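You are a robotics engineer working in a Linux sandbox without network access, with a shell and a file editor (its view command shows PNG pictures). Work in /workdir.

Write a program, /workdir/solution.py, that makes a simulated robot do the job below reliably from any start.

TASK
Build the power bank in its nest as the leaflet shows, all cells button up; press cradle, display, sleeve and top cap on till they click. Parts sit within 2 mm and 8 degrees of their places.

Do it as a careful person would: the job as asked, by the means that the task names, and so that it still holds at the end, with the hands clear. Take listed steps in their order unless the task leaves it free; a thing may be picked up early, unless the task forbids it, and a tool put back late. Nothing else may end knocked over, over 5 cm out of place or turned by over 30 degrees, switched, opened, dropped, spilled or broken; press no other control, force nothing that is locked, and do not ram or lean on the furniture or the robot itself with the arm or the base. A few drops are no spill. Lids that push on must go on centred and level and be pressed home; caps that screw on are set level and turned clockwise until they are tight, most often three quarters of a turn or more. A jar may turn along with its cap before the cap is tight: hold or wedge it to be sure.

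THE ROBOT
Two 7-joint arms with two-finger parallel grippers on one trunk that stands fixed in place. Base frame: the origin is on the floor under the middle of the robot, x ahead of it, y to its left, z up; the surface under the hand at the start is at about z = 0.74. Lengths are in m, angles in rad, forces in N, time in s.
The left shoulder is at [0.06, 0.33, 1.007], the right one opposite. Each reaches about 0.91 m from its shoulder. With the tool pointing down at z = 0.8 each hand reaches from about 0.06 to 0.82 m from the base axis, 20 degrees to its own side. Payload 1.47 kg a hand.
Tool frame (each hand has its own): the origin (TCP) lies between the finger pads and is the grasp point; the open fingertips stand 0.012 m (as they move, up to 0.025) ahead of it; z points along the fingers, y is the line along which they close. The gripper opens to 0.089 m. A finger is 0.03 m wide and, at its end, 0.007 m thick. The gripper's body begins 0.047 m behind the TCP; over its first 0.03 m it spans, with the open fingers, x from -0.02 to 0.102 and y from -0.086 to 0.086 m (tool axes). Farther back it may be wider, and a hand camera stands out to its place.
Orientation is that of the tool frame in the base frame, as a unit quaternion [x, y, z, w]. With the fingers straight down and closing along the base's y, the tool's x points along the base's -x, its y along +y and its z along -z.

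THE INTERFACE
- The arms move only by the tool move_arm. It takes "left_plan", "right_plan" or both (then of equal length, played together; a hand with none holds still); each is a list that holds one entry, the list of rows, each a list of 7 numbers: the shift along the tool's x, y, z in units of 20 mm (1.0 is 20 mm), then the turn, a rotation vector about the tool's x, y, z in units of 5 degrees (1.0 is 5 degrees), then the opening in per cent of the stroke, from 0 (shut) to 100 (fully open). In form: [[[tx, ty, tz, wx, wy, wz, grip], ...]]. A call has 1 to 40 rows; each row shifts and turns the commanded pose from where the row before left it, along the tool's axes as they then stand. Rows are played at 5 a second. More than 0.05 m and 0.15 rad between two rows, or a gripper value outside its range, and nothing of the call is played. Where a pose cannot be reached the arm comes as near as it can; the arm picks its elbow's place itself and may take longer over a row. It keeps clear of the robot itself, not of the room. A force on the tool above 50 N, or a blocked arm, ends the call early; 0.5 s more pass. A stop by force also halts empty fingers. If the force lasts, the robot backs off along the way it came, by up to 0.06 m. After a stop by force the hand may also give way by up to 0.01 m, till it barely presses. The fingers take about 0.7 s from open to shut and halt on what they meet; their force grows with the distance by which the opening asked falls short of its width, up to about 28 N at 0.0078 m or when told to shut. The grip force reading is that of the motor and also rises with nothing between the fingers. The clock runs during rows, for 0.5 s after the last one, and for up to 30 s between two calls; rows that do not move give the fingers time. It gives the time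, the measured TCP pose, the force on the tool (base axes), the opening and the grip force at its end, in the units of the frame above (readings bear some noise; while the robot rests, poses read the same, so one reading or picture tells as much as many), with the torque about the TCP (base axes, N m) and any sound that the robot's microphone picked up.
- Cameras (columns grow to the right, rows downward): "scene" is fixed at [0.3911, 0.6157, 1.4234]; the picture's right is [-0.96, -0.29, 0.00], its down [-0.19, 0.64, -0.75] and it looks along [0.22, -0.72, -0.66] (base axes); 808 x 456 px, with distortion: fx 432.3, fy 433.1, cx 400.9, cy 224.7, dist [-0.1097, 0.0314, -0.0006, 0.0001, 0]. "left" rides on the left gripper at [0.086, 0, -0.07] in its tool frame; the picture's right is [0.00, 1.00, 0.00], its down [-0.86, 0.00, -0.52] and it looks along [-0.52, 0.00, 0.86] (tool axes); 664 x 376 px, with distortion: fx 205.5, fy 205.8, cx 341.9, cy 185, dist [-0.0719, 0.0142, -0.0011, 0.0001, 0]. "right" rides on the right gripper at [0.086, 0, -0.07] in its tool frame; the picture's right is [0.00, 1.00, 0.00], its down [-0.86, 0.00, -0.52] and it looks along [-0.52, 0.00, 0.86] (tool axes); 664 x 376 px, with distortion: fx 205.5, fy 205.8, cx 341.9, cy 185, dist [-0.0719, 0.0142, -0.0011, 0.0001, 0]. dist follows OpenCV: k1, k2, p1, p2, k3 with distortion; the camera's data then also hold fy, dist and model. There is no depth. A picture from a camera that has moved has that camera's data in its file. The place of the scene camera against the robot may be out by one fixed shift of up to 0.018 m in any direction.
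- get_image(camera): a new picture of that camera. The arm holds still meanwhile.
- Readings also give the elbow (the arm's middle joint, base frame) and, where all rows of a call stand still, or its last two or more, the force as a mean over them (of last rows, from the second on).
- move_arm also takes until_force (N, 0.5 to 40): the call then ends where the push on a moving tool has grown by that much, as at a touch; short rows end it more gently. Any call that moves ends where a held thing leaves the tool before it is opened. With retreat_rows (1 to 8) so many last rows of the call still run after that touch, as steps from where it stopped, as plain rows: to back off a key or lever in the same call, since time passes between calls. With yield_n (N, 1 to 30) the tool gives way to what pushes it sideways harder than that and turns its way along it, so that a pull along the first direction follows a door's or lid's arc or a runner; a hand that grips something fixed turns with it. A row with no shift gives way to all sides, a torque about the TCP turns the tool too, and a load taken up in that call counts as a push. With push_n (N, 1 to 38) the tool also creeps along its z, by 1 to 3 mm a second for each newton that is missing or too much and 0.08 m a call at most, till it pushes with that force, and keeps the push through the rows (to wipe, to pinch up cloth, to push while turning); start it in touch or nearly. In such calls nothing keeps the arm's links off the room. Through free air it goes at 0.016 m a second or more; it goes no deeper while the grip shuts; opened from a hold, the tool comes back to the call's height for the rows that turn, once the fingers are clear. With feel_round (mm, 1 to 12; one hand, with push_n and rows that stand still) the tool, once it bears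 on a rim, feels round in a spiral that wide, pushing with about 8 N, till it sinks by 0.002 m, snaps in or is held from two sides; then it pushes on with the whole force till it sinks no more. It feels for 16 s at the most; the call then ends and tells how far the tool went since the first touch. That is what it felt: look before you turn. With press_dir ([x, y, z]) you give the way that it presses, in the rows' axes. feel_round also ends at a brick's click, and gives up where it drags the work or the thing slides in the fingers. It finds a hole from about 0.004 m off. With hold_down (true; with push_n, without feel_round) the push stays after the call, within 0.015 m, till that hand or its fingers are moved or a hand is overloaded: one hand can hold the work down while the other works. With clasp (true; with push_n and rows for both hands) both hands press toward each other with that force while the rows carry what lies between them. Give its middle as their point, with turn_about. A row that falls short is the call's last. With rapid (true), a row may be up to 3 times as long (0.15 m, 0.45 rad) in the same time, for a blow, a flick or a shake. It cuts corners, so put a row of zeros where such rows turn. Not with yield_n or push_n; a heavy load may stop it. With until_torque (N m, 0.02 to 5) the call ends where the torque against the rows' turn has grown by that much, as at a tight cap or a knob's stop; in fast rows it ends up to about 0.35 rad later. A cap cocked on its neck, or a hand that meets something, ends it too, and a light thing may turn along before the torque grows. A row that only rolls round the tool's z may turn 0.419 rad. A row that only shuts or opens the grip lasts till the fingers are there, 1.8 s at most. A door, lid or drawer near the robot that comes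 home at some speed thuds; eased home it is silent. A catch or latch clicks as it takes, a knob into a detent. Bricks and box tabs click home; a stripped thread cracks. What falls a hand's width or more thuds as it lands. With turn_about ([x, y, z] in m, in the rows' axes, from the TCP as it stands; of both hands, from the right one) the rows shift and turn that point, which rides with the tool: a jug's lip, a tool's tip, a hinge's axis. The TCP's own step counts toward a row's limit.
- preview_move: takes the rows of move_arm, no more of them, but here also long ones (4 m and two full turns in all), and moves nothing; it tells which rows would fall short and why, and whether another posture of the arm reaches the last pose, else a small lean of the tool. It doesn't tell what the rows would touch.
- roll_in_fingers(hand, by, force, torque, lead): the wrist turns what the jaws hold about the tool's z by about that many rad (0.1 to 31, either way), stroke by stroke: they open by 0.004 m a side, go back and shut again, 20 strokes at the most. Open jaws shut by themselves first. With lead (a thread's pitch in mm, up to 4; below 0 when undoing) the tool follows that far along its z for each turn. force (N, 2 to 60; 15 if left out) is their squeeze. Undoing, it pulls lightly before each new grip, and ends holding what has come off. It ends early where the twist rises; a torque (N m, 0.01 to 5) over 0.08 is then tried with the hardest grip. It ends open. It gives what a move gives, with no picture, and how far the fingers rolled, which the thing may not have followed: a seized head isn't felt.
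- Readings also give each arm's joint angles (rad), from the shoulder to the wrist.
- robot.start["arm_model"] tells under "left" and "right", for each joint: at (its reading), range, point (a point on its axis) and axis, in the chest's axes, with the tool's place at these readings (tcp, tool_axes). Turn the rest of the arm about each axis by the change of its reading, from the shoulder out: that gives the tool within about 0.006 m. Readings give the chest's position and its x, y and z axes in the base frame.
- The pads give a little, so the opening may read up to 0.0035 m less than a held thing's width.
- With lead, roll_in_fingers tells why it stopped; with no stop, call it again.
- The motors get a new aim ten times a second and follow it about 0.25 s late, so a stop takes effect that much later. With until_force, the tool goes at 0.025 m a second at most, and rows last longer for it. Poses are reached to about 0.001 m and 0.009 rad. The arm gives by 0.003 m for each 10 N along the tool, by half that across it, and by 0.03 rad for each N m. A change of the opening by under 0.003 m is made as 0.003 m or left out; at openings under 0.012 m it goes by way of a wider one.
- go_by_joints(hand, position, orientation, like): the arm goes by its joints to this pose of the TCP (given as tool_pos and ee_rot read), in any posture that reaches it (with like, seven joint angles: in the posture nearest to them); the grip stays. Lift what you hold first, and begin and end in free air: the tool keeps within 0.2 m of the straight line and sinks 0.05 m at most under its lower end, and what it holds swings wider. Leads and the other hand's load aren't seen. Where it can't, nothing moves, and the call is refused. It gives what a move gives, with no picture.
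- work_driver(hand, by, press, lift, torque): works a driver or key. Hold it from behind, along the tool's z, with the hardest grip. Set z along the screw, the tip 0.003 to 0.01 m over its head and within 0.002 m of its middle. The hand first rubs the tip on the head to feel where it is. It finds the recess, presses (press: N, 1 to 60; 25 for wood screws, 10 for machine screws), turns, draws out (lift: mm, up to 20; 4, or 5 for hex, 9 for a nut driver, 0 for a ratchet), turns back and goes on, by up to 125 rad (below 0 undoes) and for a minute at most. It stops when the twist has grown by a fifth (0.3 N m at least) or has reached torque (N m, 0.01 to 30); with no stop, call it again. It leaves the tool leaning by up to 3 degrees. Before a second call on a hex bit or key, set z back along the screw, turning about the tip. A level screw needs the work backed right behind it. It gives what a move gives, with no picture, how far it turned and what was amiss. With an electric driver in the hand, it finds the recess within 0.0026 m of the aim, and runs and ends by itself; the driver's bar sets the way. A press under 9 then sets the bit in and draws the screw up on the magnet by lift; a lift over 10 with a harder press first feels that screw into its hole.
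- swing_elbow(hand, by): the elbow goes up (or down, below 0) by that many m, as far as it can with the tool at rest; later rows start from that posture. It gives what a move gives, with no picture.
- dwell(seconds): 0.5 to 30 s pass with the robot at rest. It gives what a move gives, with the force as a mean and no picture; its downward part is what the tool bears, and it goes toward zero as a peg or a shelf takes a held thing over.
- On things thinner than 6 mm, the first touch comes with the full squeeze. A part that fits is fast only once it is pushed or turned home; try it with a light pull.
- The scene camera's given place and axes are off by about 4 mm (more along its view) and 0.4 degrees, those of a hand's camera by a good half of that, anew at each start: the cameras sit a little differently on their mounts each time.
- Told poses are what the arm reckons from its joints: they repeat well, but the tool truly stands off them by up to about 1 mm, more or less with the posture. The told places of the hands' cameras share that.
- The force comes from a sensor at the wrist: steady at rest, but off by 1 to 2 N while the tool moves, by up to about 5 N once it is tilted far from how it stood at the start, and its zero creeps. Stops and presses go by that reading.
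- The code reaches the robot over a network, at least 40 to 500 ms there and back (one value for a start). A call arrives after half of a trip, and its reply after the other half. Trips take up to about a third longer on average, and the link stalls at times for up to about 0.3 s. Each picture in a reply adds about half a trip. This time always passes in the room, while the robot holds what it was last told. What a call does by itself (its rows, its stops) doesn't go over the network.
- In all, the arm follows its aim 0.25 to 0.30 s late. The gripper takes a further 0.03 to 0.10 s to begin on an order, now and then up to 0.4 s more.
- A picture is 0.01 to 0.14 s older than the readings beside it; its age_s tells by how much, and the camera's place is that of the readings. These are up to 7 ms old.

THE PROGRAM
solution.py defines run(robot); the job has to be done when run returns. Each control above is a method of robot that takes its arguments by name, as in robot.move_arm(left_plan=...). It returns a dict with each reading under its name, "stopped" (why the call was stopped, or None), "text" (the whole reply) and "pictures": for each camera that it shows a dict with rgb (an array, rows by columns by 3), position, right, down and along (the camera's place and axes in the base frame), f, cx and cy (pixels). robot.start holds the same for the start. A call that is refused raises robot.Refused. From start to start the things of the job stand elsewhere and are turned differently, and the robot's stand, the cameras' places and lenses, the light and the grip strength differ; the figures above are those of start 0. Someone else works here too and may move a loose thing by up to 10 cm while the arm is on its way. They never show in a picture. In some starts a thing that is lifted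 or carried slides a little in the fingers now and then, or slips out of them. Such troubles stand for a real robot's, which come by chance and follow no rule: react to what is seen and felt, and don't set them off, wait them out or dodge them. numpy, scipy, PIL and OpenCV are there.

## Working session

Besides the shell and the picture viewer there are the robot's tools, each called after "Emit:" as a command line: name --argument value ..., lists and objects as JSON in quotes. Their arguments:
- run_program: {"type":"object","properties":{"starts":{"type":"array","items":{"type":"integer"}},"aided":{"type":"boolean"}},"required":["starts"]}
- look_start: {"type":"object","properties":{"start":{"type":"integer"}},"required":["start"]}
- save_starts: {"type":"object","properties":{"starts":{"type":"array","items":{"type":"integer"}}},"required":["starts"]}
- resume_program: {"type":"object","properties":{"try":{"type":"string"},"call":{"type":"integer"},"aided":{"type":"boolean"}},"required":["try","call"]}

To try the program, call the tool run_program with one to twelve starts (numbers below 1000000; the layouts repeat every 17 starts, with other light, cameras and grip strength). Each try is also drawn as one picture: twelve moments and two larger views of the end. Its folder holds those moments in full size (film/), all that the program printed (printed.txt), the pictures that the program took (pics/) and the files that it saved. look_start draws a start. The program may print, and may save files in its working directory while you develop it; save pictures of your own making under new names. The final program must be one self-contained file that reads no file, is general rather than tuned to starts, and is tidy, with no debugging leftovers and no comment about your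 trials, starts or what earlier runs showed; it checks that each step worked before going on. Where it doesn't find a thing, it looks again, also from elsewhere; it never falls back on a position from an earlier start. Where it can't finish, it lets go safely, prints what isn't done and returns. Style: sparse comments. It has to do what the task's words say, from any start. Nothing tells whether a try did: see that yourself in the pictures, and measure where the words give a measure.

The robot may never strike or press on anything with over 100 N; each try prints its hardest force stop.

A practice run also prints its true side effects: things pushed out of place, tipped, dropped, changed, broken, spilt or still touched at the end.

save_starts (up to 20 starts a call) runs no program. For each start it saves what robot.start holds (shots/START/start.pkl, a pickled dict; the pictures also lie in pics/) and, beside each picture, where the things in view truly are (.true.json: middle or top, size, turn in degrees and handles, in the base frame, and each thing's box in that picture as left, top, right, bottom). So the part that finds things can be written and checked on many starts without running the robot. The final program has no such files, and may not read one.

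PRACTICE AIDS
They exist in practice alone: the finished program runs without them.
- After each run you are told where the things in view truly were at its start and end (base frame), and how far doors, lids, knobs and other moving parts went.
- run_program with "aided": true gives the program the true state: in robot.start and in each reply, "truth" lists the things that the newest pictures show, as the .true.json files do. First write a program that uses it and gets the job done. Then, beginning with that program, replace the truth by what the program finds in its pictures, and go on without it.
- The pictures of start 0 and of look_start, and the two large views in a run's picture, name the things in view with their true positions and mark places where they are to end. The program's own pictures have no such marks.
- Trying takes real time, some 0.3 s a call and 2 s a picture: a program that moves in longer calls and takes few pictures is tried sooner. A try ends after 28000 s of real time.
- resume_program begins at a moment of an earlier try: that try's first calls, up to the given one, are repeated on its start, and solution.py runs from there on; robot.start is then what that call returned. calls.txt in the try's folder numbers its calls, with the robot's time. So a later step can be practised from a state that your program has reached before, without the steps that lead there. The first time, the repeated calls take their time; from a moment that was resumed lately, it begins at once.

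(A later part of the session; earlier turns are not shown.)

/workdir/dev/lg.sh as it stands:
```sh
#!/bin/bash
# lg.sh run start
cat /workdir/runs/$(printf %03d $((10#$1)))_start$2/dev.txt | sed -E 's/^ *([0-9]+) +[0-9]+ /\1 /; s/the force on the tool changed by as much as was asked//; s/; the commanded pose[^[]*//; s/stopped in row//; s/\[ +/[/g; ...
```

```bash
cd /workdir; cat src/e_arm.py src/g_plan.py
```

```text
# ---------------------------------------------------------------- one arm

CAMERA = shift(0.086, 0, -0.07) @ spin('y', -31.13) @ spin('z', 90)


class Chain:
    """An arm's kinematics, solved with the elbow straight above the line from shoulder to wrist."""

    def __init__(self, start, hand):
        model = start['arm_model'][hand]
        chest = pose(start['chest position'], np.array(start['chest axes']).T)
        self.zero, self.limits = np.array(model['at']), np.array(model['range'])
        self.points = apply(chest, model['point'])
        self.axes = np.array([unit(chest[:3, :3] @ axis) for axis in model['axis']])
        self.tool = chest @ pose(model['tcp'], np.array(model['tool_axes']).T)
        self.shoulder = self.points[0]

    def forward(self, joints):
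        turns = Rotation.from_rotvec(self.axes * (joints - self.zero)[:, None]).as_matrix()
        T, points, axes = np.eye(4), [], []
        for turn, point, axis in zip(turns, self.points, self.axes):
            points.append(T[:3, :3] @ point + T[:3, 3])
            axes.append(T[:3, :3] @ axis)
            T = T @ pose(point - turn @ point, turn)
        return T @ self.tool, np.array(points), np.array(axes)

    def solve(self, T, stretch=0.0):
        """Joint angles for this tool pose, or None if it is not comfortably in reach."""
        wrist = T[:3, 3] - 0.247 * T[:3, 2] - self.shoulder
        if not 0.2 < norm(wrist) < 0.725 + stretch:
            return None
        joints = np.array([np.arctan2(wrist[1], wrist[0]) * np.sign(self.axes[0, 2]), 0.2, 0, 1.9, 0, 1.1, 0])
        now, _, axes = self.forward(joints)
        joints[6] = np.radians(yaw_of(inv(now) @ T)) * np.sign(axes[6] @ now[:3, 2])
        free = [0, 1, 3, 4, 5, 6]
        for _ in range(30):
            now, points, axes = self.forward(joints)
            error = np.r_[T[:3, 3] - now[:3, 3], 0.3 * rotvec(T @ inv(now))]
            if norm(error) < 2e-4:
                joints[6] = wrap(joints[6], 2 * np.pi)
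                room = min(*(joints - self.limits[:, 0]), *(self.limits[:, 1] - joints), 2.4 - abs(joints[4]),
                           joints[5] + 0.05, 10 * (0.66 - norm(points[5] - self.shoulder)))
                return joints if room > 0.2 - 10 * stretch else None
            jacobian = np.vstack([np.cross(axes, now[:3, 3] - points).T, 0.3 * axes.T])[:, free]
            step = jacobian.T @ np.linalg.solve(jacobian @ jacobian.T + 5e-5 * np.eye(6), error)
            joints[free] += step * min(1, 0.5 / np.abs(step).max())
        return None

    def within_reach(self, T):
        inward = unit((self.shoulder - T[:3, 3]) * (1, 1, 0))
        nearer = (pose(inward * way) @ T for way in np.arange(0, 0.1, 0.01))
        return next((pulled for pulled in nearer if self.solve(raised(pulled, 0.01)) is not None), T)


class Arm:
    """`aim` is the pose that the robot was last told, `load` the thing in the hand, `held` its pose there and
    `bias` what makes this arm's readings agree with the other's."""

    def __init__(self, robot, hand):
        self.robot, self.hand = robot, hand
        self.side = 1 if hand == 'left' else -1
        self.chain = Chain(robot.start, hand)
        self.mount, self.bias = CAMERA, np.zeros(3)
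        self.clicks, self.load, self.held, self.width = 0, None, None, 0.0
        self.read(robot.start)
        self.aim, self.jaws = self.T.copy(), min(self.opening, STROKE)

    def read(self, reply):
        hand = self.hand
        self.T = pose(self.bias + reply[hand + '_tool_pos'], Rotation.from_quat(reply[hand + '_ee_rot']).as_matrix())
        self.joints = np.array(reply[hand + '_joint angles'])
        self.force = np.array(reply[hand + '_contact_force'])
        self.opening = reply[hand + '_opening']
        self.stopped = reply['stopped'] or ''
        self.clicks += len(re.findall('click|snap', reply['text']))

    def rebase(self, offset):
        self.bias, self.T, self.aim = self.bias + offset, pose(offset) @ self.T, pose(offset) @ self.aim

    def check_hold(self):
        if self.load and ('left the tool' in self.stopped or self.opening < max(0.4 * self.width, self.width - 0.006)):
            thing, self.load = self.load, None
            thing.T, thing.lost = self.T @ self.held, True
            raise Trouble(f'the {thing.kind.name} slipped out of the fingers')

    def play(self, poses, **options):
        """One call of move_arm through these poses."""
        poses = [self.aim] + poses
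        steps = [inv(a) @ b for a, b in zip(poses, poses[1:])]
        rows = [[*(s[:3, 3] / 0.02).tolist(), *(rotvec(s) / np.radians(5)).tolist(), 100 * self.jaws / STROKE]
                for s in steps]
        self.read(self.robot.move_arm(**{self.hand + '_plan': [np.round(rows, 6).tolist()]}, **options))
        self.aim = poses[-1].copy()
        if "row's line" in self.stopped:
            row = int(re.search(r'row (\d+)', self.stopped)[1])
            self.aim, way = poses[row].copy(), poses[row][:3, 3] - poses[row - 1][:3, 3]
            self.aim[:3, 3] += way * (way @ (self.T[:3, 3] - self.aim[:3, 3])) / (way @ way + 1e-14)
        lag = offsets(inv(self.aim) @ self.T)
        adrift = norm(self.force) < 2 and (norm(lag[:3]) > 5 or norm(lag[3:]) > 1.7)
        if adrift or 'push_n' in options or self.stopped and "row's line" not in self.stopped:
            self.aim = self.T.copy()
        self.check_hold()

    def move(self, *stations, jaws=None, stride=0.03, **options):
        """Sets the jaws, then goes straight from station to station; tells whether it got there."""
        poses = []
        if jaws is not None:
            self.jaws, poses = float(np.clip(jaws, 0, STROKE)), [self.aim] * 2
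        for start, end in zip((self.aim, *stations), stations):
            way, turn = end[:3, 3] - start[:3, 3], rotvec(inv(start) @ end)
            n = max(1, int(np.ceil(max(norm(way) / stride, norm(turn) / 0.12))))
            poses += [pose(way * i / n) @ start @ twist(np.r_[0, 0, 0, turn * i / n]) for i in range(1, n + 1)]
        for i in range(0, len(poses), 40):
            self.play(poses[i:i + 40], **options)
            if self.stopped:
                break
        return not self.stopped

    def go(self, *stations, **options):
        if not self.move(*stations, **options):
            raise Trouble(f'the {self.hand} arm was stopped: {self.stopped}')

    def by_joints(self, T, joints):
        try:
            self.read(self.robot.go_by_joints(hand=self.hand, position=(T[:3, 3] - self.bias).tolist(),
                                              orientation=Rotation.from_matrix(T[:3, :3]).as_quat().tolist(),
                                              like=joints.tolist()))
        except self.robot.Refused:
            return self.go(T)
        self.aim = T.copy() if norm(T[:3, 3] - self.T[:3, 3]) < 3 * MM and not self.stopped else self.T.copy()
        self.check_hold()
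        if self.stopped:
            raise Trouble(f'the {self.hand} arm was stopped: {self.stopped}')

    def trim(self, height):
        """Corrects the small error with which a height was reached."""
        for _ in range(3):
            if 0.3 * MM < abs(height - self.T[2, 3]) < 2 * MM:
                self.move(raised(self.aim, 0.7 * (height - self.T[2, 3])))

    def feel(self):
        self.play([self.aim] * 2, push_n=4, feel_round=2.5, press_dir=(-self.aim[2, :3]).tolist())

    def push(self, force, floor):
        """Presses down till a click, this force or this height, leaning against the way in which the arm gives."""
        clicks, idle = self.clicks, self.force.clip(-0.5, 0.5)
        out = unit((self.T[:3, 3] - self.chain.shoulder) * (1, 1, 0))
        lean = Rotation.from_rotvec(-0.004 * np.cross(out, UP)).as_matrix()
        for _ in range(12):
            way = -4 * (UP + 0.3 * out) + 0.25 * (self.force - idle) * (1, 1, 0)
            self.move(pose(self.aim[:3, 3] + way * MM, lean @ self.aim[:3, :3]))
            log('  push', (self.T[:3, 3] - (0, 0, floor)) / MM, round(180 - tilt_of(self.T), 1), self.force, self.clicks - clicks, self.stopped)
            if self.stopped or self.clicks > clicks or self.force[2] > force or self.T[2, 3] < floor:
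                break
        self.move(self.T, stride=0.012)

    def look(self):
        data = self.robot.get_image(camera=self.hand)['pictures'][self.hand]
        axes = Rotation.from_matrix(np.array([data['right'], data['down'], data['along']]).T).as_matrix()
        return Picture(data, pose(self.T[:3, 3], axes @ CAMERA[:3, :3].T), self.mount, self.opening)


# ---------------------------------------------------------------- choosing grasps

PITCHES = (0, 10, 20, 30, 45, 60, 90, 120, 135, 150, 180)
SIDES, ENDS, ALL_ROUND = np.eye(4), spin('z', 90), [spin('z', yaw) for yaw in range(0, 180, 15)]

# Where the jaws may close along y (mm): frame, half length, lowest and highest z, width, depth of a good bite, cost.
PINCHES = {
    PLATE: [(SIDES, 39, -1.8, 1, 38.4, 2.8, 0), (ENDS, 19, -1.8, 1, 79, 2.8, 3)],
    CRADLE: [(SIDES, 41, 0, 28, 42.3, 12, 0), (ENDS, 21, 0, 28, 83, 12, 4)],
    CELL: [(frame, 0, 0, 64.2, 18.4, 12, 0) for frame in ALL_ROUND],
    SPACER: [(SIDES, 41, 0, 10.4, 42.3, 8, 0), (ENDS, 20, 0, 10.4, 83, 8, 4)],
    BAR: [(SIDES, 7, 1, 7.6, 2.1, 4.8, 0), (ENDS, 5, -2, 1.2, 78.3, 3.2, 15)],
    BOARD: [(SIDES, 38, -4, 1.7, 36.8, 5.7, 0), (shift(-0.026), 7, 4, 11.8, 22.7, 7, 9)],
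    DISPLAY: [(SIDES, 12, 0, 9.5, 14, 6, 0), (ENDS, 7, 0, 9.5, 24, 6, 0.2)],
    BUTTON: [(frame, 0, 0, 10, 8.7, 6.5, 0) for frame in ALL_ROUND],
    SLEEVE: [(SIDES, 43, 0, 82, 46.8, 20, 0), (shift(z=0.041) @ spin('x', 90), 43, -23, 23, 82, 15, 4)]
            + [(shift(x) @ ENDS, 22, 0, 82, 1.8, 9, 30) for x in (-0.0429, 0.0429)],
    CAP: [(SIDES, 43, 4, 13, 46.8, 7, 0)],
}


@functools.cache
def holds(kind):
    """Ways to hold a kind: tool poses in its frame, jaw widths, and costs that favour a deep, central bite."""
    found = []
    for frame, half, low, high, width, depth, price in PINCHES[kind]:
        x, z = (a.ravel() for a in np.meshgrid(np.arange(-half, half + 0.1), np.arange(high, low - 0.2, -0.1)))
        wanted = ((np.abs(x) < 14.5) & (z > high - depth)).sum()
        for pitch in {wrap(sign * p) for p in PITCHES for sign in (-1, 1)}:
            turn = downward((0, 0, 0), 0, pitch)
            across, along = x * turn[0, 0] + z * turn[2, 0], x * turn[0, 2] + z * turn[2, 2]
            for middle in high * turn[2, 0] + np.arange(-100, 101, 4):
                under = np.flatnonzero(np.abs(across - middle) < (14.5 if half else 12.5))
                under = under[np.argsort(along[under])]
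                for bite in (1, 0.7, 0.45):
                    touched = under[:int(bite * wanted)]
                    if len(touched) == int(bite * wanted):
                        cost = (price + 8 * (1 - bite) ** 2 + (x[touched].mean() / 12) ** 2
                                + ((across[touched].mean() - middle) / 12) ** 2)
                        tip = max(along[touched[-1]], along[touched[0]] + 2.7)
                        tool = frame @ turn @ shift(middle * MM, 0, tip * MM - tip_ahead(width * MM))
                        found += [(tool @ flip, width * MM, cost) for flip in (np.eye(4), np.diag([-1, -1, 1, 1]))]
    return [np.array(column) for column in zip(*found)]


@functools.cache
def gripper_boxes(opening):
    """Lowest and highest corners of boxes round the gripper, in the tool's frame."""
    y, tip = opening / 2 / MM, tip_ahead(opening) / MM
    jaw = [(16, y, y + 7, -38, 0), (8, y + 7, y + 14.2, -48, -7.8), (16, y + 2, y + 19, -55, -38),
           (16, y + 2, y + 31, -75, -43), (16, 13, y + 42, -80, -52)]
    boxes = [((-x, min(s * y0, s * y1), tip + z0), (x, max(s * y0, s * y1), tip + z1))
             for x, y0, y1, z0, z1 in jaw for s in (-1, 1)]
    boxes += [((-22, -50, -77), (22, 50, -47)), ((-62, -50, -290), (68, 50, -75)), ((68, -22, -110), (118, 22, -58))]
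    return np.array(boxes) * MM


def gripper_corners(tool, opening):
    return apply(tool, gripper_boxes(opening)[:, list(itertools.product((0, 1), repeat=3)), range(3)].reshape(-1, 3))


def clearance(tool, opening, points):
    boxes = gripper_boxes(opening)
    points = apply(inv(tool), points)
    points = points[((points > boxes.min((0, 1)) - 0.02) & (points < boxes.max((0, 1)) + 0.02)).all(1)][:, None]
    outside = np.maximum(boxes[:, 0] - points, points - boxes[:, 1]).clip(0)
    return np.sqrt(np.einsum('ijk,ijk->ij', outside, outside).min(initial=0.02 ** 2))


def backed_off(tool, opening, kind, T):
    """The tool drawn back along its fingers until they are over the thing at T."""
    tips = gripper_corners(tool, opening)[:16, 2].min()
    return tool @ shift(z=(apply(T, kind.shape.corners)[:, 2].max() + 0.007 - tips) / tool[2, 2])


Grasp = collections.namedtuple('Grasp', 'cost arm hold width opening goal')


class Planner:
    """Chooses how to take a thing that lies at T."""

    def __init__(self, bench, arms, thing, T=None):
        self.bench, self.arms, self.thing, self.kind = bench, arms, thing, thing.kind
        self.T, self.ceiling, self.strains = thing.T if T is None else T, bench.ceiling(thing), {}
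        others = [other for other in bench.things + [bench.leaflet] if other is not thing]
        others += [stand for stand in bench.stands if norm((stand.T - self.T)[:3, 3]) > 4 * MM]
        self.points = np.concatenate([apply(other.T, dots(other.kind)) for other in others])

    def crowding(self, T, hold, opening, least):
        """Cost of the gripper's way to the thing at T; infinite if it comes nearer to anything than `least`."""
        tool = T @ hold
        corners, away = gripper_corners(tool, opening), backed_off(tool, opening, self.kind, T)
        floor = (corners[:, 2] - self.bench.ground(corners[:, :2], margin=0.012)).min()
        if floor < 0.4 * MM or not self.bench.has_room_for(away) or clearance(hold, opening, dots(self.kind)) < 1.2 * MM:
            return np.inf
        points, room = self.points[np.abs(self.points - tool[:3, 3] + 0.08 * tool[:3, 2]).max(1) < 0.22], np.inf
        for stage in (tool, (tool + away) / 2, away, raised(away, 0.025)):
            room = min(room, clearance(stage, opening, points))
            if room < least:
                return np.inf
        return 4 * ramp(room, 6 * least, 0) ** 2 + 2 * ramp(floor, 3 * MM, 0) ** 2

    def strain(self, arm, T, hold):
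        """Cost of the arm's posture at a hold, and high enough over it to carry the thing."""
        tool = T @ hold
        key = arm, *np.round(tool[:3] * (20, 20, 20, 100)).flat
        if key not in self.strains:
            rise = self.ceiling - apply(T, self.kind.shape.corners)[:, 2].min()
            across = -arm.side * (tool[1, 3] - 0.1 * tool[1, 2])
            joints = arm.chain.solve(raised(tool, max(rise, 0) + 0.015)) if across < 0.17 else None
            self.strains[key] = np.inf if joints is None or arm.chain.solve(tool) is None else (
                0.5 * (joints[6] / 2) ** 4 + 0.1 * joints[6] ** 2 + 0.3 * joints[4] ** 2 + ramp(across, -0.15, 0.15))
        return self.strains[key]

    def best(self, goals, drop=0.0):
        """A cheap grasp that brings the thing to one of the goals, which all have the same side up."""
        best, (poses, widths, costs) = Grasp(np.inf, *[None] * 5), holds(self.kind)
        for place, scale in zip([self.T] + goals, (22, 18)):
            lean = np.degrees(np.arccos(np.clip(-poses[:, :3, 2] @ place[2, :3], -1, 1)))
            costs = np.where((lean < 52) & (np.abs(poses[:, :3, 1] @ place[2, :3]) < 0.7),
                             costs + (lean / scale) ** 2, np.inf)
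        for tried, i in enumerate(np.argsort(costs)[:1500]):
            if costs[i] + 0.7 + tried / 400 >= best.cost:
                break
            hold, width = poses[i], widths[i]
            if costs[i] + 0.3 + min(self.strain(arm, self.T, hold) for arm in self.arms) >= best.cost:
                continue
            squeeze, opening = min((self.crowding(self.T, hold, opening, 1.5 * MM) + extra, opening) for opening, extra
                                   in ((min(width + 0.011, STROKE), 0), (min(width + 0.005, STROKE), 0.7)))
            for goal in goals if costs[i] + squeeze < best.cost else ():
                strains = [self.strain(arm, self.T, hold) + self.strain(arm, goal, hold) for arm in self.arms]
                cost = costs[i] + squeeze + min(strains)
                cost += self.crowding(raised(goal, drop), hold, width + 0.004, 0.4 * MM) if cost < best.cost else 0
                if cost < best.cost:
                    best = Grasp(cost, self.arms[np.argmin(strains)], hold, width, opening, goal)
        return best if best.arm else None

    def free_places(self, rest):
        """Poses on bare parts of the mat that are easy to reach, with the given side up."""
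        size = np.abs(rest[:3, :3]) @ self.kind.size
        if not self.kind.period and abs(rest[2, 2]) < 0.1:
            size[2] = self.kind.size[0]
        radius = norm(size[:2]) / 2
        spots = np.array(list(itertools.product(*(np.arange(a + radius + 0.005, b - radius, 0.01)
                                                  for a, b in self.bench.mat.T))))
        room = cKDTree(self.points[:, :2]).query(spots)[0] - radius
        worth = np.minimum(room, 0.04) - 0.1 * np.linalg.norm(spots - (0.52, self.T[1, 3] / 2), axis=1)
        worth[(room < 0.004) | (spots[:, 0] > 0.69)] = -np.inf
        if abs(self.T[1, 3]) > 0.15 or len(self.arms) == 1:
            worth[spots[:, 1] * (self.arms[0].side if len(self.arms) == 1 else np.sign(self.T[1, 3])) < -0.1] = -np.inf
        places = []
        while len(places) < 48 and worth.max() > -np.inf:
            spot = spots[worth.argmax()]
            worth[np.linalg.norm(spots - spot, axis=1) < 0.06] = -np.inf
            middle = shift(*spot, self.bench.table + MAT + size[2] / 2)
            places += [middle @ spin('z', yaw) @ rest @ pose(-self.kind.shape.middle) for yaw in range(0, 360, 30)]
        return places

    def free_stands(self):
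        others = [other for other in self.bench.all(self.kind) if other is not self.thing]
        return [stand.T @ spin('z', yaw) for stand in self.bench.stands for yaw in (0, 180)
                if stand.kind is STANDS.get(self.kind) and all(norm(t.middle - stand.middle) > 0.015 for t in others)]

    def stand_up(self):
        return self.best(self.free_places(np.eye(4)))

    def lay_down(self):
        """A grasp that lays the thing where it can be stood up from."""
        rests = [spin('x', 90) @ spin('z', yaw) for yaw in range(0, 360, 90 if self.kind.period else 30)]
        for rest in sorted(rests, key=lambda rest: -rest[2, :3] @ self.T[2, :3])[:4] * (self.kind not in STANDS):
            places = self.free_places(rest)
            while places and (grasp := self.best(places)):
                if Planner(self.bench, self.arms, self.thing, grasp.goal).stand_up():
                    return grasp
                places = [T for T in places if norm(rotvec(inv(T) @ grasp.goal)) > 0.8]
        return None
```

```bash
cd /workdir; python3 -c "
from PIL import Image
import glob
fs=sorted(glob.glob('runs/019_start15/pics/*.png'))
ims=[Image.open(f) for f in fs]
W=Image.new('RGB',(664*2,376*2))
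for i,im in enumerate(ims): W.paste(im,((i%2)*664,(i//2)*376))
W.save('/tmp/a.png')
"; W=125 dev/lg.sh 19 15
```

```text
355 view 0 10
358 view 90 10
361 view 180 10
364 view 270 10
366 END cpu 2
```

View /tmp/a.png

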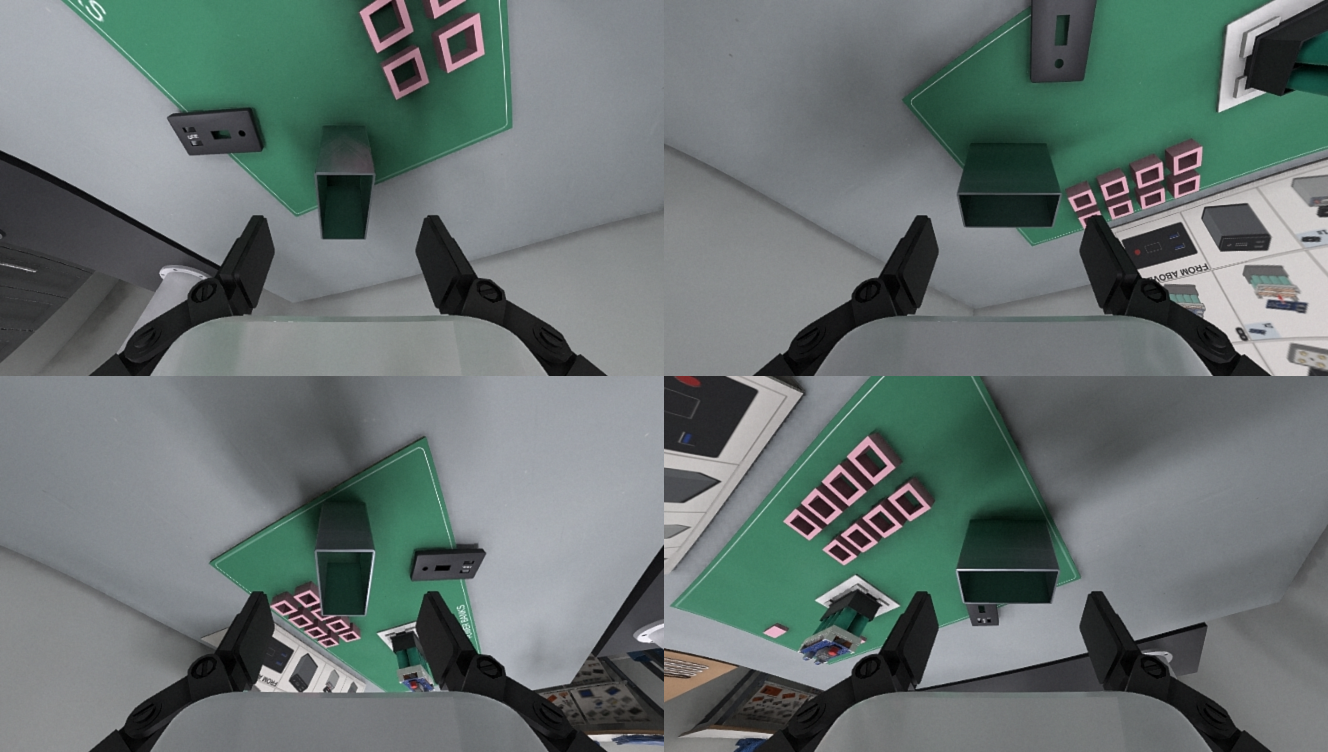

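```bash
cd /workdir; cat dev/truth.py; cat dev/clicks.py; cat dev/st.py; cat dev/mk.sh; cat dev/hdr.py; cat dev/lg.sh; cat dev/calls.py; cat dev/show.py
```

```text
import sys,glob; sys.path.insert(0,'/workdir/dev')
from rec import read
L=read(glob.glob('/workdir/runs/%03d_start%s'%(int(sys.argv[1]),sys.argv[2]))[0]); last=None
for c,n,kw,r in L:
    if n=='get_image' and int(sys.argv[3])<=c<=int(sys.argv[4]):
        x=[(t['name'].split()[-1],t['centre'],t['yaw'],t['tilt'],t['foot_top_z']) for t in r.get('truth',[]) if any(k in t['name'] for k in sys.argv[5:])]
        if x!=last: print(c,*x)
        last=x
import sys,glob,re
for n in sys.argv[1:]:
  for d in sorted(glob.glob('/workdir/runs/%03d_*'%int(n)),key=lambda d:int(d.split('start')[1])):
    out=[]; kind=''; prev=0; mx={}
    for l in open(d+'/dev.txt'):
        if 'STEP' in l: kind=l.split(' cpu')[0].split()[-1]; prev=0
        if 'TOUCH' in l: kind=kind.rstrip('*')+'*'
        if ' push ' in l:
            f=float(re.findall(r'\[([^\]]*)\]',l)[1].split()[2]); c=l.split(']')[2].split()[0]; mx[kind]=max(mx.get(kind,0),f)
            if c!='0': out.append('%s %.0f-%.0f'%(kind,prev,f)); del mx[kind]
            prev=f
    print(d.split('/')[-1],' | '.join(out),' NO:',mx)
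import sys; sys.path.insert(0,'/workdir/dev')
from slips import *
class A:
    def __init__(s,h): s.hand=h; s.side=1 if h=='left' else -1; s.chain=Chain(pickle.load(open('/workdir/shots/0/start.pkl','rb')),h); s.load=None
arms=[A('left'),A('right')]
def state(n,s,i):
    d=pickle.load(open(rundir(n,s)+'/state%d.pkl'%i,'rb')); b=Bench.__new__(Bench); vars(b).update(d['bench']); b.leaflet=Thing(LEAFLET,b.leaflet)
    def thing(x):
        t=Thing(KN[x['kind']],x['T']); vars(t).update(dict(x,kind=t.kind)); return t
    b.things,b.decoys=[thing(x) for x in b.things],[thing(x) for x in b.decoys]
    b.stands=[Thing(STANDS[KN[x[0]]],x[1]) for x in b.stands if isinstance(x,tuple)]
    B=Builder.__new__(Builder); B.arms,B.bench,B.stack,B.parked=arms,b,[b.things[k] for k in d['stack']],set(); B.nest,=b.all(NEST)
    for a,x in zip(arms,d['arms']): vars(a).update({k:v for k,v in x.items() if k!='chain'})
    return B
def desc(t): return '%s %s yaw %.0f tilt %.0f'%(t.kind.name,(t.middle/MM).round(1),yaw_of(t.T),tilt_of(t.T))
@functools.cache
def allshots(n,s):
    d=rundir(n,s); L=read(d); fs=sorted(glob.glob(d+'/pics/*.png'),key=lambda f:int(os.path.basename(f).split('_')[0]))
    k=sum(1 for x in L if x[1]=='get_image'); fs=fs[len(fs)-k:]; out=[]; last=L[0][3]
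    for c,name,kw,r in L:
        if name!='get_image': last=r
        else:
            h=kw['camera']; p=dict(r['pictures'][h],file=fs[len(out)]); out.append((c,h,p,toolof(last,h),dict(last,truth=r.get('truth',[]))))
    return out
@functools.cache
def mounts(n,s):
    M={}
    for l in open(rundir(n,s)+'/quiet.txt'):
        if 'calibrate' in l: M[l.split()[3]]=twist(np.array(l[l.index('[')+1:l.index(']')].split(),float)*UNITS)@CAMERA
    return M
def load(n,s,x):
    x[2]['rgb']=cv2.imread(x[2]['file'])[:,:,::-1]; p=rawpic(x,mounts(n,s)[x[1]]); del x[2]['rgb']; p.call,p.truth,p.file=x[0],x[4]['truth'],x[2]['file']; return p
def picat(n,s,c): return load(n,s,next(x for x in allshots(n,s) if x[0]==c))
def surveys(n,s):
    """lists of the calls of the first-round surveys"""
    c=[x[0] for x in allshots(n,s) if any(norm((x[3][0,3]-a,abs(x[3][1,3])-b))<.012 for a,b,_ in OUTLOOKS[0]) and x[3][2,3]>.91]
    return [c[i:i+8] for i in range(0,len(c)-7,8)]
def truthof(ps):
    out=[]
    for p in ps:
        out+=[t for t in p.truth if not any(u['name']==t['name'] and norm(np.subtract(u['centre'],t['centre']))<.008 for u in out)]
    return out
#!/bin/bash
# mk.sh [state file]
cd /workdir; cat src/*.py dev/hdr.py > solution.py
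S=${1:-}; [ -n "$S" ] && S=/workdir/$S
echo "STATE = '$S'" >> solution.py
[ -n "$2" ] && cat $2 >> solution.py
python3 -c "import solution" && rm -rf __pycache__


import sys, os, pickle, time, traceback
np.set_printoptions(precision=2, suppress=True, linewidth=250)
cv2.setNumThreads(1)
DEV = {}
class Rec:
    def __init__(s, robot):
        s._r = robot; s.start = robot.start; s.Refused = robot.Refused; s.n = 0; s.t = 0
        s.f = open('log.pkl', 'wb'); s._log('start', {}, robot.start)
    def _log(s, name, kw, r):
        d = {k: v for k, v in r.items() if k != 'pictures'}; s.t = r.get('t', s.t)
        d['pictures'] = {c: {k: v for k, v in p.items() if k != 'rgb'} for c, p in r.get('pictures', {}).items()}
        pickle.dump((s.n, name, kw, d), s.f); s.f.flush()
        for l in r.get('text', '').split('\n'):
            if 'heard' in l and name != 'start': log('   >>>', l)
    def __getattr__(s, name):
        def f(**kw):
            try: r = getattr(s._r, name)(**kw)
            except s.Refused as e: log('   >>> REFUSED', name, e); raise
            s.n += 1; s._log(name, kw, r); return r
        return f
def log(*a, quiet=False):
    with open('quiet.txt' if quiet else 'dev.txt', 'a') as f: print('%4d %5.0f' % (DEV['r'].n, DEV['r'].t), *a, file=f)
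def _save(b):
    ts = b.bench.things; d = lambda t: dict(vars(t), kind=t.kind.name)
    pickle.dump(dict(call=DEV['r'].n, bench={k: v.T if k == 'leaflet' else [d(t) for t in v] if k in ('things', 'decoys') else [(next(q.name for q in STANDS if STANDS[q] is t.kind), t.T) for t in v] if k == 'stands' else v for k, v in vars(b.bench).items()}, stack=[ts.index(t) for t in b.stack],
        arms=[dict(bias=a.bias, mount=a.mount, aim=a.aim, jaws=a.jaws, chain=vars(a.chain)) for a in b.arms], parked=[a in b.parked for a in b.arms]), open('state%d.pkl' % DEV['r'].n, 'wb'))
    log('== STEP', len(b.stack) - 1, STEPS[len(b.stack) - 1].kind.name, 'cpu', round(time.process_time()))
log.save = _save
log.trace = lambda: log(traceback.format_exc())
def restore(b, f):
    s = pickle.load(open(f, 'rb')); K = {k.name: k for k in (*KINDS, BASE)}
    def thing(d):
        t = Thing(K[d['kind']], d['T']); vars(t).update(dict(d, kind=t.kind)); return t
    b.bench = Bench.__new__(Bench); vars(b.bench).update(s['bench']); b.bench.leaflet = Thing(LEAFLET, b.bench.leaflet)
    b.bench.things, b.bench.decoys = [thing(d) for d in b.bench.things], [thing(d) for d in b.bench.decoys]
    b.bench.stands = [Thing(STANDS[K[x[0]]], x[1]) for x in b.bench.stands if isinstance(x, tuple)]
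    b.stack = [b.bench.things[i] for i in s['stack']]; b.nest, = b.bench.all(NEST)
    for a, d, p in zip(b.arms, s['arms'], s['parked']):
        a.rebase(d['bias']); a.mount, a.aim, a.jaws = d['mount'], d['aim'], d['jaws']; vars(a.chain).update(d['chain'])
        if p: b.parked.add(a)
    DEV['r'].n = s['call']
_observe, _init, _run = Builder.observe, Builder.__init__, run
def observe(self, thing, pictures, *a, **k):
    m = _observe(self, thing, pictures, *a, **k); fr = sys._getframe(1)
    while fr.f_code.co_name.startswith('<'): fr = fr.f_back
    with open('obs.pkl', 'ab') as f: pickle.dump(dict(call=DEV['r'].n, kind=thing.kind.name, T0=thing.T, T=m.T, score=m.score, who=fr.f_code.co_name, mounts={a.hand: a.mount for a in self.arms}, others=[(t.kind.name, t.T) for t in self.bench.things if t is not thing]), f)
    return m
def init(self, robot):
    _init(self, robot)
    if STATE: restore(self, STATE)
Builder.observe, Builder.__init__ = observe, init
def run(robot):
    if 'arm_model' not in robot.start: robot.start['arm_model'] = pickle.load(open('/workdir/shots/0/start.pkl', 'rb'))['arm_model']
    DEV['r'] = Rec.__new__(Rec); DEV['r'].__init__(robot)
    _run(DEV['r'])
    log('END cpu', round(time.process_time()))
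#!/bin/bash
# lg.sh run start
cat /workdir/runs/$(printf %03d $((10#$1)))_start$2/dev.txt | sed -E 's/^ *([0-9]+) +[0-9]+ /\1 /; s/the force on the tool changed by as much as was asked//; s/; the commanded pose[^[]*//; s/stopped in row//; s/\[ +/[/g; s/ +\]/]/g' | tr -s ' ' | cut -c1-${W:-150}
import sys,glob,re; sys.path.insert(0,'/workdir/dev')
from rec import read
import numpy as np
np.set_printoptions(precision=3,suppress=True,linewidth=250)
d=glob.glob('/workdir/runs/'+sys.argv[1])[0]; L=read(d); a,b=int(sys.argv[2]),int(sys.argv[3])
for c,n,kw,r in L[1:]:
    if a<=c<=b:
        h=kw.get('hand') or kw.get('camera') or ('left' if 'left_plan' in kw else 'right')
        if n=='get_image': print(c,'pic',h); continue
        rows=np.array(kw[h+'_plan'][0]) if n=='move_arm' else None
        snd=[l for l in r['text'].split('\n') if not re.match(r'(t:|left_|right_|chest|(left|right) joints allow)',l)]
        print(c,r['t'],h[0],n[:4],'' if rows is None else '%dx %s g%.1f'%(len(rows),(rows[:,:3].sum(0)*20).round(2),rows[-1,6]*.888),{k:v for k,v in kw.items() if k in('until_force','push_n','feel_round','yield_n')} or '',(np.array(r[h+'_tool_pos'])*1e3).round(1),r[h+'_contact_force'],'w%.1f'%(r[h+'_opening']*1e3),np.degrees(r[h+'_joint angles']).round(1) if len(sys.argv)>4 else '',' | '.join(snd)[:int(__import__('os').environ.get('W',110))])
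import sys; sys.path.insert(0,'/workdir/dev')
from obs import *
n,s=int(sys.argv[1]),int(sys.argv[2]); calls=list(map(int,sys.argv[3:])); ims=[]
for o in observations(n,s):
    if o['call'] in calls:
        p=pic(o); sh=KN[o['kind']].shape; mg=int(os.environ.get('M',8))
        ims+=[overlay(p,sh,o['T'],lines=False,margin=mg),overlay(p,sh,o['T'],margin=mg)][:int(os.environ.get('K',2))]
sheet(ims)
```

```bash
cd /workdir; cat src/f_find.py
```

```text
# ---------------------------------------------------------------- finding things

GRID = 2 * MM
AREA = np.dstack(np.meshgrid(np.arange(0.26, 0.88, GRID), np.arange(-0.54, 0.54, GRID)))


def ramp(value, zero, one):
    return np.clip((value - zero) / (one - zero), 0, 1)


def tones(colours):
    """How much each pixel looks like the named materials; the colours are balanced on the green mat."""
    total = colours.clip(0).sum(-1) + 0.03
    r, g, b = np.moveaxis((colours.clip(0) + 0.01) / total[..., None], -1, 0)
    glow, grey = np.log(total), ramp(np.maximum(np.maximum(r, g), b), 0.48, 0.41)
    return dict(mat=ramp(g, 0.45, 0.5), teal=ramp((b - r) / g, 0.34, 0.42) * ramp(g - b, 0.05, 0.12),
                red=ramp(r - g, 0.2, 0.4) * ramp(b, 0.27, 0.22), warm=ramp(r - b, 0.08, 0.2) * ramp(g - b, 0.02, 0.07),
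                pink=ramp(r - g, 0.08, 0.16) * ramp(b - g, -0.02, 0.02), blue=ramp(b, 0.42, 0.5), grey=grey,
                pale=grey * ramp(glow, 0.6, 1.2), dark=grey * ramp(glow, 0.6, 0.1),
                black=ramp(g, 0.5, 0.44) * ramp(glow, -0.8, -1.4), glow=glow, green=4 * g)


class Thing:
    def __init__(self, kind, T):
        self.kind, self.T, self.lost, self.score = kind, T, False, 0.0

    @property
    def middle(self):
        return apply(self.T, self.kind.shape.middle)

    @property
    def top(self):
        return np.r_[self.middle[:2], apply(self.T, self.kind.shape.corners)[:, 2].max()]


@functools.cache
def dots(kind):
    """Points spread over a kind's faces."""
    points = []
    for a, b, c, d in kind.shape.quads:
        u, v = (np.linspace(0, 1, min(int(norm(side) / (1.5 * MM)) + 2, 90)) for side in (b - a, d - a))
        u, v = u[:, None, None], v[:, None]
        points.append(((1 - v) * (a + u * (b - a)) + v * (d + u * (c - d))).reshape(-1, 3))
    points = np.concatenate(points)
    points = points[np.argsort(-np.abs(points - kind.shape.middle).sum(1))]
    return points[np.unique(np.round(points / (3.5 * MM)), axis=0, return_index=True)[1]]


def quads_of(things):
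    return np.concatenate([np.zeros((0, 4, 3))] + [apply(thing.T, thing.kind.shape.quads) for thing in things])


class View:
    """What a picture shows apart from the hand and the things that are known already."""

    def __init__(self, picture, known):
        light = blur(picture.light, 0.7)
        green = (light[..., 1] > 2 * light[..., 0]) & (light[..., 1] > 1.3 * light[..., 2])
        if green.mean() > 0.04:
            self.colours = light * np.float32([0.137, 0.55, 0.31]) / np.median(light[green], 0)
        else:
            self.colours = light * 0.8 / np.median(light[:len(light) // 2], (0, 1))
        self.picture = picture
        quads = apply(inv(picture.frame), np.concatenate([picture.hand, quads_of(known)]))
        self.near = cv2.dilate(rasterize(quads, 200, 450, 250, 900, 500)[1].astype(np.float32), np.ones((5, 5)))

    def at(self, points):
        """Tones at these points, and how well they are seen."""
        rays = apply(inv(self.picture.frame), points)
        colours, inside = self.picture.sample(rays, self.colours)
        depth = np.maximum(rays[..., 2], 1e-3)
        spots = (rays[..., :2] / depth[..., None] * 200 + (450, 250)).astype(np.float32)
        inside &= cv2.remap(self.near, spots, None, cv2.INTER_NEAREST) * (depth + 3 * MM) < 1
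        return tones(colours), (inside * (0.25 / np.linalg.norm(rays, axis=-1)) ** 6).astype(np.float32)


def slice_through(views, z):
    """Tones and edge directions on a surface of height z, averaged over the views."""
    sums, total = {}, 0.003
    for view in views:
        seen, weight = view.at(np.dstack([AREA, np.broadcast_to(z, AREA.shape[:2])]))
        weight = cv2.erode(weight, np.ones((3, 3)))
        slopes = [cv2.Sobel(seen[name], -1, 1, 0) + 1j * cv2.Sobel(seen[name], -1, 0, 1) for name in ('glow', 'green')]
        edge = sum(s * s for s in slopes) / (sum(np.abs(s) ** 2 for s in slopes) + 0.1)
        for name, value in dict(seen, cos=edge.real, sin=edge.imag).items():
            sums[name] = sums.get(name, 0) + value * weight
        total = total + weight
    return {name: (value / total).astype(np.float32) for name, value in sums.items()}


def peaks(score, count, spacing):
    score = score.copy()
    for _ in range(count):
        row, column = np.unravel_index(score.argmax(), score.shape)
        if score[row, column] < 0.15:
            return
        yield row, column
        cv2.circle(score, (int(column), int(row)), int(spacing / GRID), 0, -1)


def outline_scores(layers, kind, size):
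    """For each spot, how well an oblong of that size and the kind's tone suits, and at which turn."""
    n = int(norm(size[:2]) / 2 / GRID) + 5
    spots = (np.arange(-n, n + 1) + 1j * np.arange(-n, n + 1)[:, None]) * GRID
    best, turn = np.zeros(layers['glow'].shape, np.float32), np.zeros(layers['glow'].shape)
    padded = [fft.next_fast_len(side + 2 * n, True) for side in best.shape]
    spectra = {name: fft.rfft2(layers.get(name, layers[kind.tone]), padded) for name in ('tone', 'cos', 'sin')}

    def mean(weights, **factors):
        product = sum(spectra[name] * fft.rfft2((factor * weights / weights.sum()).astype(np.float32), padded)
                      for name, factor in factors.items())
        return fft.irfft2(product, padded)[n:n + best.shape[0], n:n + best.shape[1]]

    for yaw in np.arange(0, 180, 5 if n > 15 else 15):
        local, facing = spots * np.exp(-1j * np.radians(yaw)), np.exp(2j * np.radians(yaw))
        x, y = np.abs(local.real) - size[0] / 2, np.abs(local.imag) - size[1] / 2
        out = np.maximum(x, y)
        inside, outside = mean(out < -GRID / 2, tone=1), mean((out > GRID) & (out < 4 * GRID), tone=1)
        edges = np.minimum(*(mean(np.exp(-(out / GRID) ** 2) * (s * x > s * y), cos=s * facing.real, sin=s * facing.imag)
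                             for s in (-1, 1)))
        score = np.minimum(inside / kind.share, 1) ** 2 * (edges + 0.5 * (inside - outside))
        turn[score > best] = yaw
        best = np.maximum(best, score)
    return best, turn


class Bench:
    """The table with its mat, the leaflet and everything that has been found on it."""

    def __init__(self, pictures):
        self.table, self.things, self.stands, self.decoys = 0.74, [], [], []
        views = [View(picture, []) for picture in pictures]
        green = slice_through(views, self.table + MAT)['mat'] > 0.5
        outlines, _ = cv2.findContours(cv2.morphologyEx(green.astype(np.uint8), cv2.MORPH_CLOSE, np.ones((5, 5))),
                                       cv2.RETR_EXTERNAL, cv2.CHAIN_APPROX_NONE)
        rim = AREA[0, 0] + max(outlines, key=cv2.contourArea)[:, 0] * GRID
        middle = (rim.min(0) + rim.max(0)) / 2
        self.mat = np.array([[self.commonest(rim[side * (rim[:, i] - middle[i]) > 0, i]) for i in (0, 1)] for side in (-1, 1)])
        self.leaflet = self.find_leaflet(slice_through(views, self.table))

    @staticmethod
    def commonest(values):
        return values[np.argmax((np.abs(values - values[:, None]) < GRID / 2).sum(1))]

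    def find_leaflet(self, layers):
        """The leaflet's foot is the long step from dull to bright behind the mat."""
        glow, green = layers['glow'], layers['mat']
        step = (np.roll(glow, -1, 1) - np.roll(glow, 1, 1)).clip(-0.4, 0.4) * (1 - np.roll(green, 2, 1))
        step[np.abs(AREA[..., 0] - self.mat[1, 0] - 0.03) > 0.05] = 0
        best = (-1, None)
        for yaw in np.arange(-10, 10.1, 0.5):
            line = np.zeros((211, 41), np.float32)
            line[np.arange(211), np.round(20 - (np.arange(211) - 105) * np.tan(np.radians(yaw))).astype(int)] = 1
            score = cv2.filter2D(step, -1, line, borderType=cv2.BORDER_CONSTANT)
            if score.max() > best[0]:
                best = score.max(), shift(*AREA.reshape(-1, 2)[score.argmax()], self.table) @ spin('z', yaw)
        return Thing(LEAFLET, best[1])

    def ground(self, xy, soft=1e-6, margin=0.0):
        inside = np.minimum(xy - self.mat[0], self.mat[1] - xy).min(-1) + margin
        return self.table + MAT * ramp(inside, -soft, soft)

    def settled(self, kind, T):
        """T made level and put on the ground, if it nearly is."""
        level = levelled(T)
        corners = apply(level, kind.shape.corners)
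        gap = corners[:, 2].min() - self.ground(apply(level, kind.shape.middle)[:2])
        gap -= STAND * (kind in STANDS and gap > STAND / 2)
        return raised(level, -gap) if np.abs(level[2, :3]).max() > 0.999999 and abs(gap) < 3.5 * MM else T

    def ceiling(self, carried):
        """The height above which the way is free."""
        tops = [thing.top[2] for thing in self.things if thing is not carried and not thing.lost]
        return max(tops + [self.table + MAT + CELL.size[2]]) + 0.02

    def has_room_for(self, tool):
        """Whether the hand keeps to the table's width."""
        return np.abs(gripper_corners(tool, STROKE / 2)[:, 1] - self.mat[:, 1].mean()).max() < 0.52

    def all(self, kind):
        return [thing for thing in self.things if thing.kind is kind]

    def missing(self):
        return [kind for kind in KINDS if len(self.all(kind)) < kind.count]

    def outline_guesses(self, kind, rests, views):
        size = np.abs(rests[0][:3, :3]) @ kind.size
        ground = self.ground(AREA, max(size[:2]) / 2)
        layers = slice_through(views, ground + (kind.level if rests is UPRIGHT else size[2]))
        score, turn = outline_scores(layers, kind, size)
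        turns = (0, 90) if kind is SLEEVE and rests is not UPRIGHT else (0, 180) if kind.period == 360 else (0,)
        for spot in peaks(score, 5, min(size[:2]) / 2 + 0.008):
            middle = shift(*AREA[spot], ground[spot] + size[2] / 2)
            yield (score[spot] * (1 if rests is kind.rests[0] else 0.85),
                   [middle @ spin('z', turn[spot] + yaw) @ rest @ pose(-kind.shape.middle)
                    for yaw in turns for rest in rests])

    def cell_guesses(self, views):
        """Teal spots near the ground, each with the rod through it that is teal in all views; then pale tops."""
        ground = self.ground(AREA, 0.005)
        score = blur(slice_through(views, ground + 0.012)['teal'] ** 2
                     + 0.5 * slice_through(views, ground + 0.04)['teal'] ** 2, 2.5)
        turns = np.array([spin('z', yaw) @ spin('y', tilt) for tilt in range(0, 91, 15)
                          for yaw in (range(0, 360, 15) if tilt else [0])])
        probes = [(x, y, z) for z in (-26, -13, 0, 13, 26) for x, y in circle(0, 0, 4.5, 4)]
        probes = np.array(probes + [(x, y, 32) for x, y in circle(0, 0, 4.5, 4)]) * MM
        shifts = np.array(list(itertools.product(range(-30, 31, 3), range(-30, 31, 3), [0]))) * MM
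        axes = turns[:, :3, 2]
        for spot in peaks(score, 4, 0.014):
            foot = np.r_[AREA[spot], ground[spot]]
            middles = foot + shifts[:, None] + np.outer(0.0325 * axes[:, 2] + 0.009 * np.hypot(*axes[:, :2].T), UP)
            near = np.linalg.norm(np.cross(middles - foot - 0.012 * UP, axes), axis=2) < 0.007 + 0.007 * axes[:, 2] ** 50
            middles, chosen = middles[near], turns[np.nonzero(near)[1]]
            seen = [view.at(middles[:, None] + probes @ chosen[:, :3, :3].transpose(0, 2, 1)) for view in views]
            teal, pale = (sum(tone[name] * w ** 0.3 for tone, w in seen) / (sum(w ** 0.3 for _, w in seen) + 0.1)
                          for name in ('teal', 'pale'))
            stance, teal = np.digitize(chosen[:, 2, 2], (0.01, 0.99)), teal[:, :-4].mean(1)
            worth = teal * (1 + 0.7 * pale[:, -4:].mean(1) * (stance == 2))
            best = [i for i in (np.argmax(worth * (stance == k)) for k in range(3)) if worth[i] > worth.max() - 0.2]
            yield teal.max(), [pose(middles[i]) @ chosen[i] @ flip @ pose(-CELL.shape.middle)
                               for i in best for flip in UPRIGHT + FLIPPED]
        tops = slice_through(views, ground + CELL.size[2])['pale']
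        for spot in peaks(blur(tops, 1.5) - 1.5 * blur(tops, 6), 2, 0.014):
            yield 0.4, [shift(*AREA[spot], ground[spot])]

    def guesses(self, kind, views, hard, hunches):
        """Likely places, each as a measure of its promise and some poses."""
        for thing in hunches:
            yield 0.9, [thing.T]
        around = circle(0, 0, min(0.011, kind.size.max() / 6), 6) if hard else []
        for rests in kind.rests[:None if hard else 1]:
            for hint, poses in self.cell_guesses(views) if kind is CELL else self.outline_guesses(kind, rests, views):
                yield hint, [shift(x, y) @ T for x, y in [(0, 0)] + around for T in poses]

    def lies_flat(self, kind, T):
        corners = apply(T, kind.shape.corners)
        return np.ptp(self.ground(corners[:, :2], 2 * MM)) == 0 and np.abs(T[2, :3]).max() > 0.9999

    def examine(self, kind, poses, views):
        """The best fit from these poses in the nearest views, kept level where the ground is."""
        corners = apply(poses[0], kind.shape.middle + 0.7 * (kind.shape.corners - kind.shape.middle))
        worth = [view.at(corners[None])[1].mean() for view in views]
        pictures = [views[i].picture for i in np.argsort(worth)[::-1][:3] if worth[i] > 0.05 * max(worth)]
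        zooms, cover = (0.5, 1.0) if kind.size.max() > 0.05 else (1.0,), quads_of(self.things)

        def attempt(T, pictures, zooms, rounds):
            rise, lean = (5 if kind in STANDS else 1, 0.5) if self.lies_flat(kind, T) else (4, 8)
            match = fit(kind.shape, T, pictures, (5, 5, rise, lean, lean, 8), zooms, cover, rounds)
            match.score *= min(1, match.contrast / kind.contrast)
            return match

        if len(poses) > 4:
            rough = sorted((attempt(T, pictures[:2], zooms[:1], 4) for T in poses), key=lambda match: -match.score)
            poses = [match.T for match in rough[:3]]
        return best_of(attempt(T, pictures, zooms, 8) for T in poses)

    def search(self, kind, pictures, hard, hunches=()):
        """Adds the things of this kind that are missing and show in the pictures."""
        hunches = iter([thing for thing in hunches if thing.kind is kind])
        while kind in self.missing():
            views, best = [View(picture, self.things + [self.leaflet]) for picture in pictures], (0, None)
            for hint, poses in self.guesses(kind, views, hard, hunches):
                if 0.9 * hint < best[0]:
                    continue
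                match = self.examine(kind, poses, views)
                thing = Thing(kind, self.settled(kind, match.T))
                doubt = 0.15 * sum(d.kind is kind and norm(d.middle - thing.middle) < 0.008 for d in self.decoys)
                taken = any(norm(other.middle - thing.middle) < 0.008 for other in self.all(kind))
                log('  found', kind.name, 'hard' * hard, round(float(hint), 2), round(float(match.score), 2), thing.middle / MM, round(tilt_of(thing.T)), quiet=not hard)
                if match.score > kind.good - 0.08 * hard and hint * (match.score - doubt) > best[0] and not taken:
                    best = hint * (match.score - doubt), thing
                    if kind.count > 1 and match.score > 0.55:
                        break
            if not best[1]:
                return
            self.things.append(best[1])

    def search_all(self, pictures, hunches=()):
        """First looks for everything as it usually lies, then harder for what is left, and for what fell."""
        fallen = [thing.kind for thing in hunches if thing.lost and len(thing.kind.rests) > 1]
        for hard, kind in itertools.product((False, True), KINDS):
            if hard or kind not in fallen:
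                self.search(kind, pictures, hard, hunches)
```

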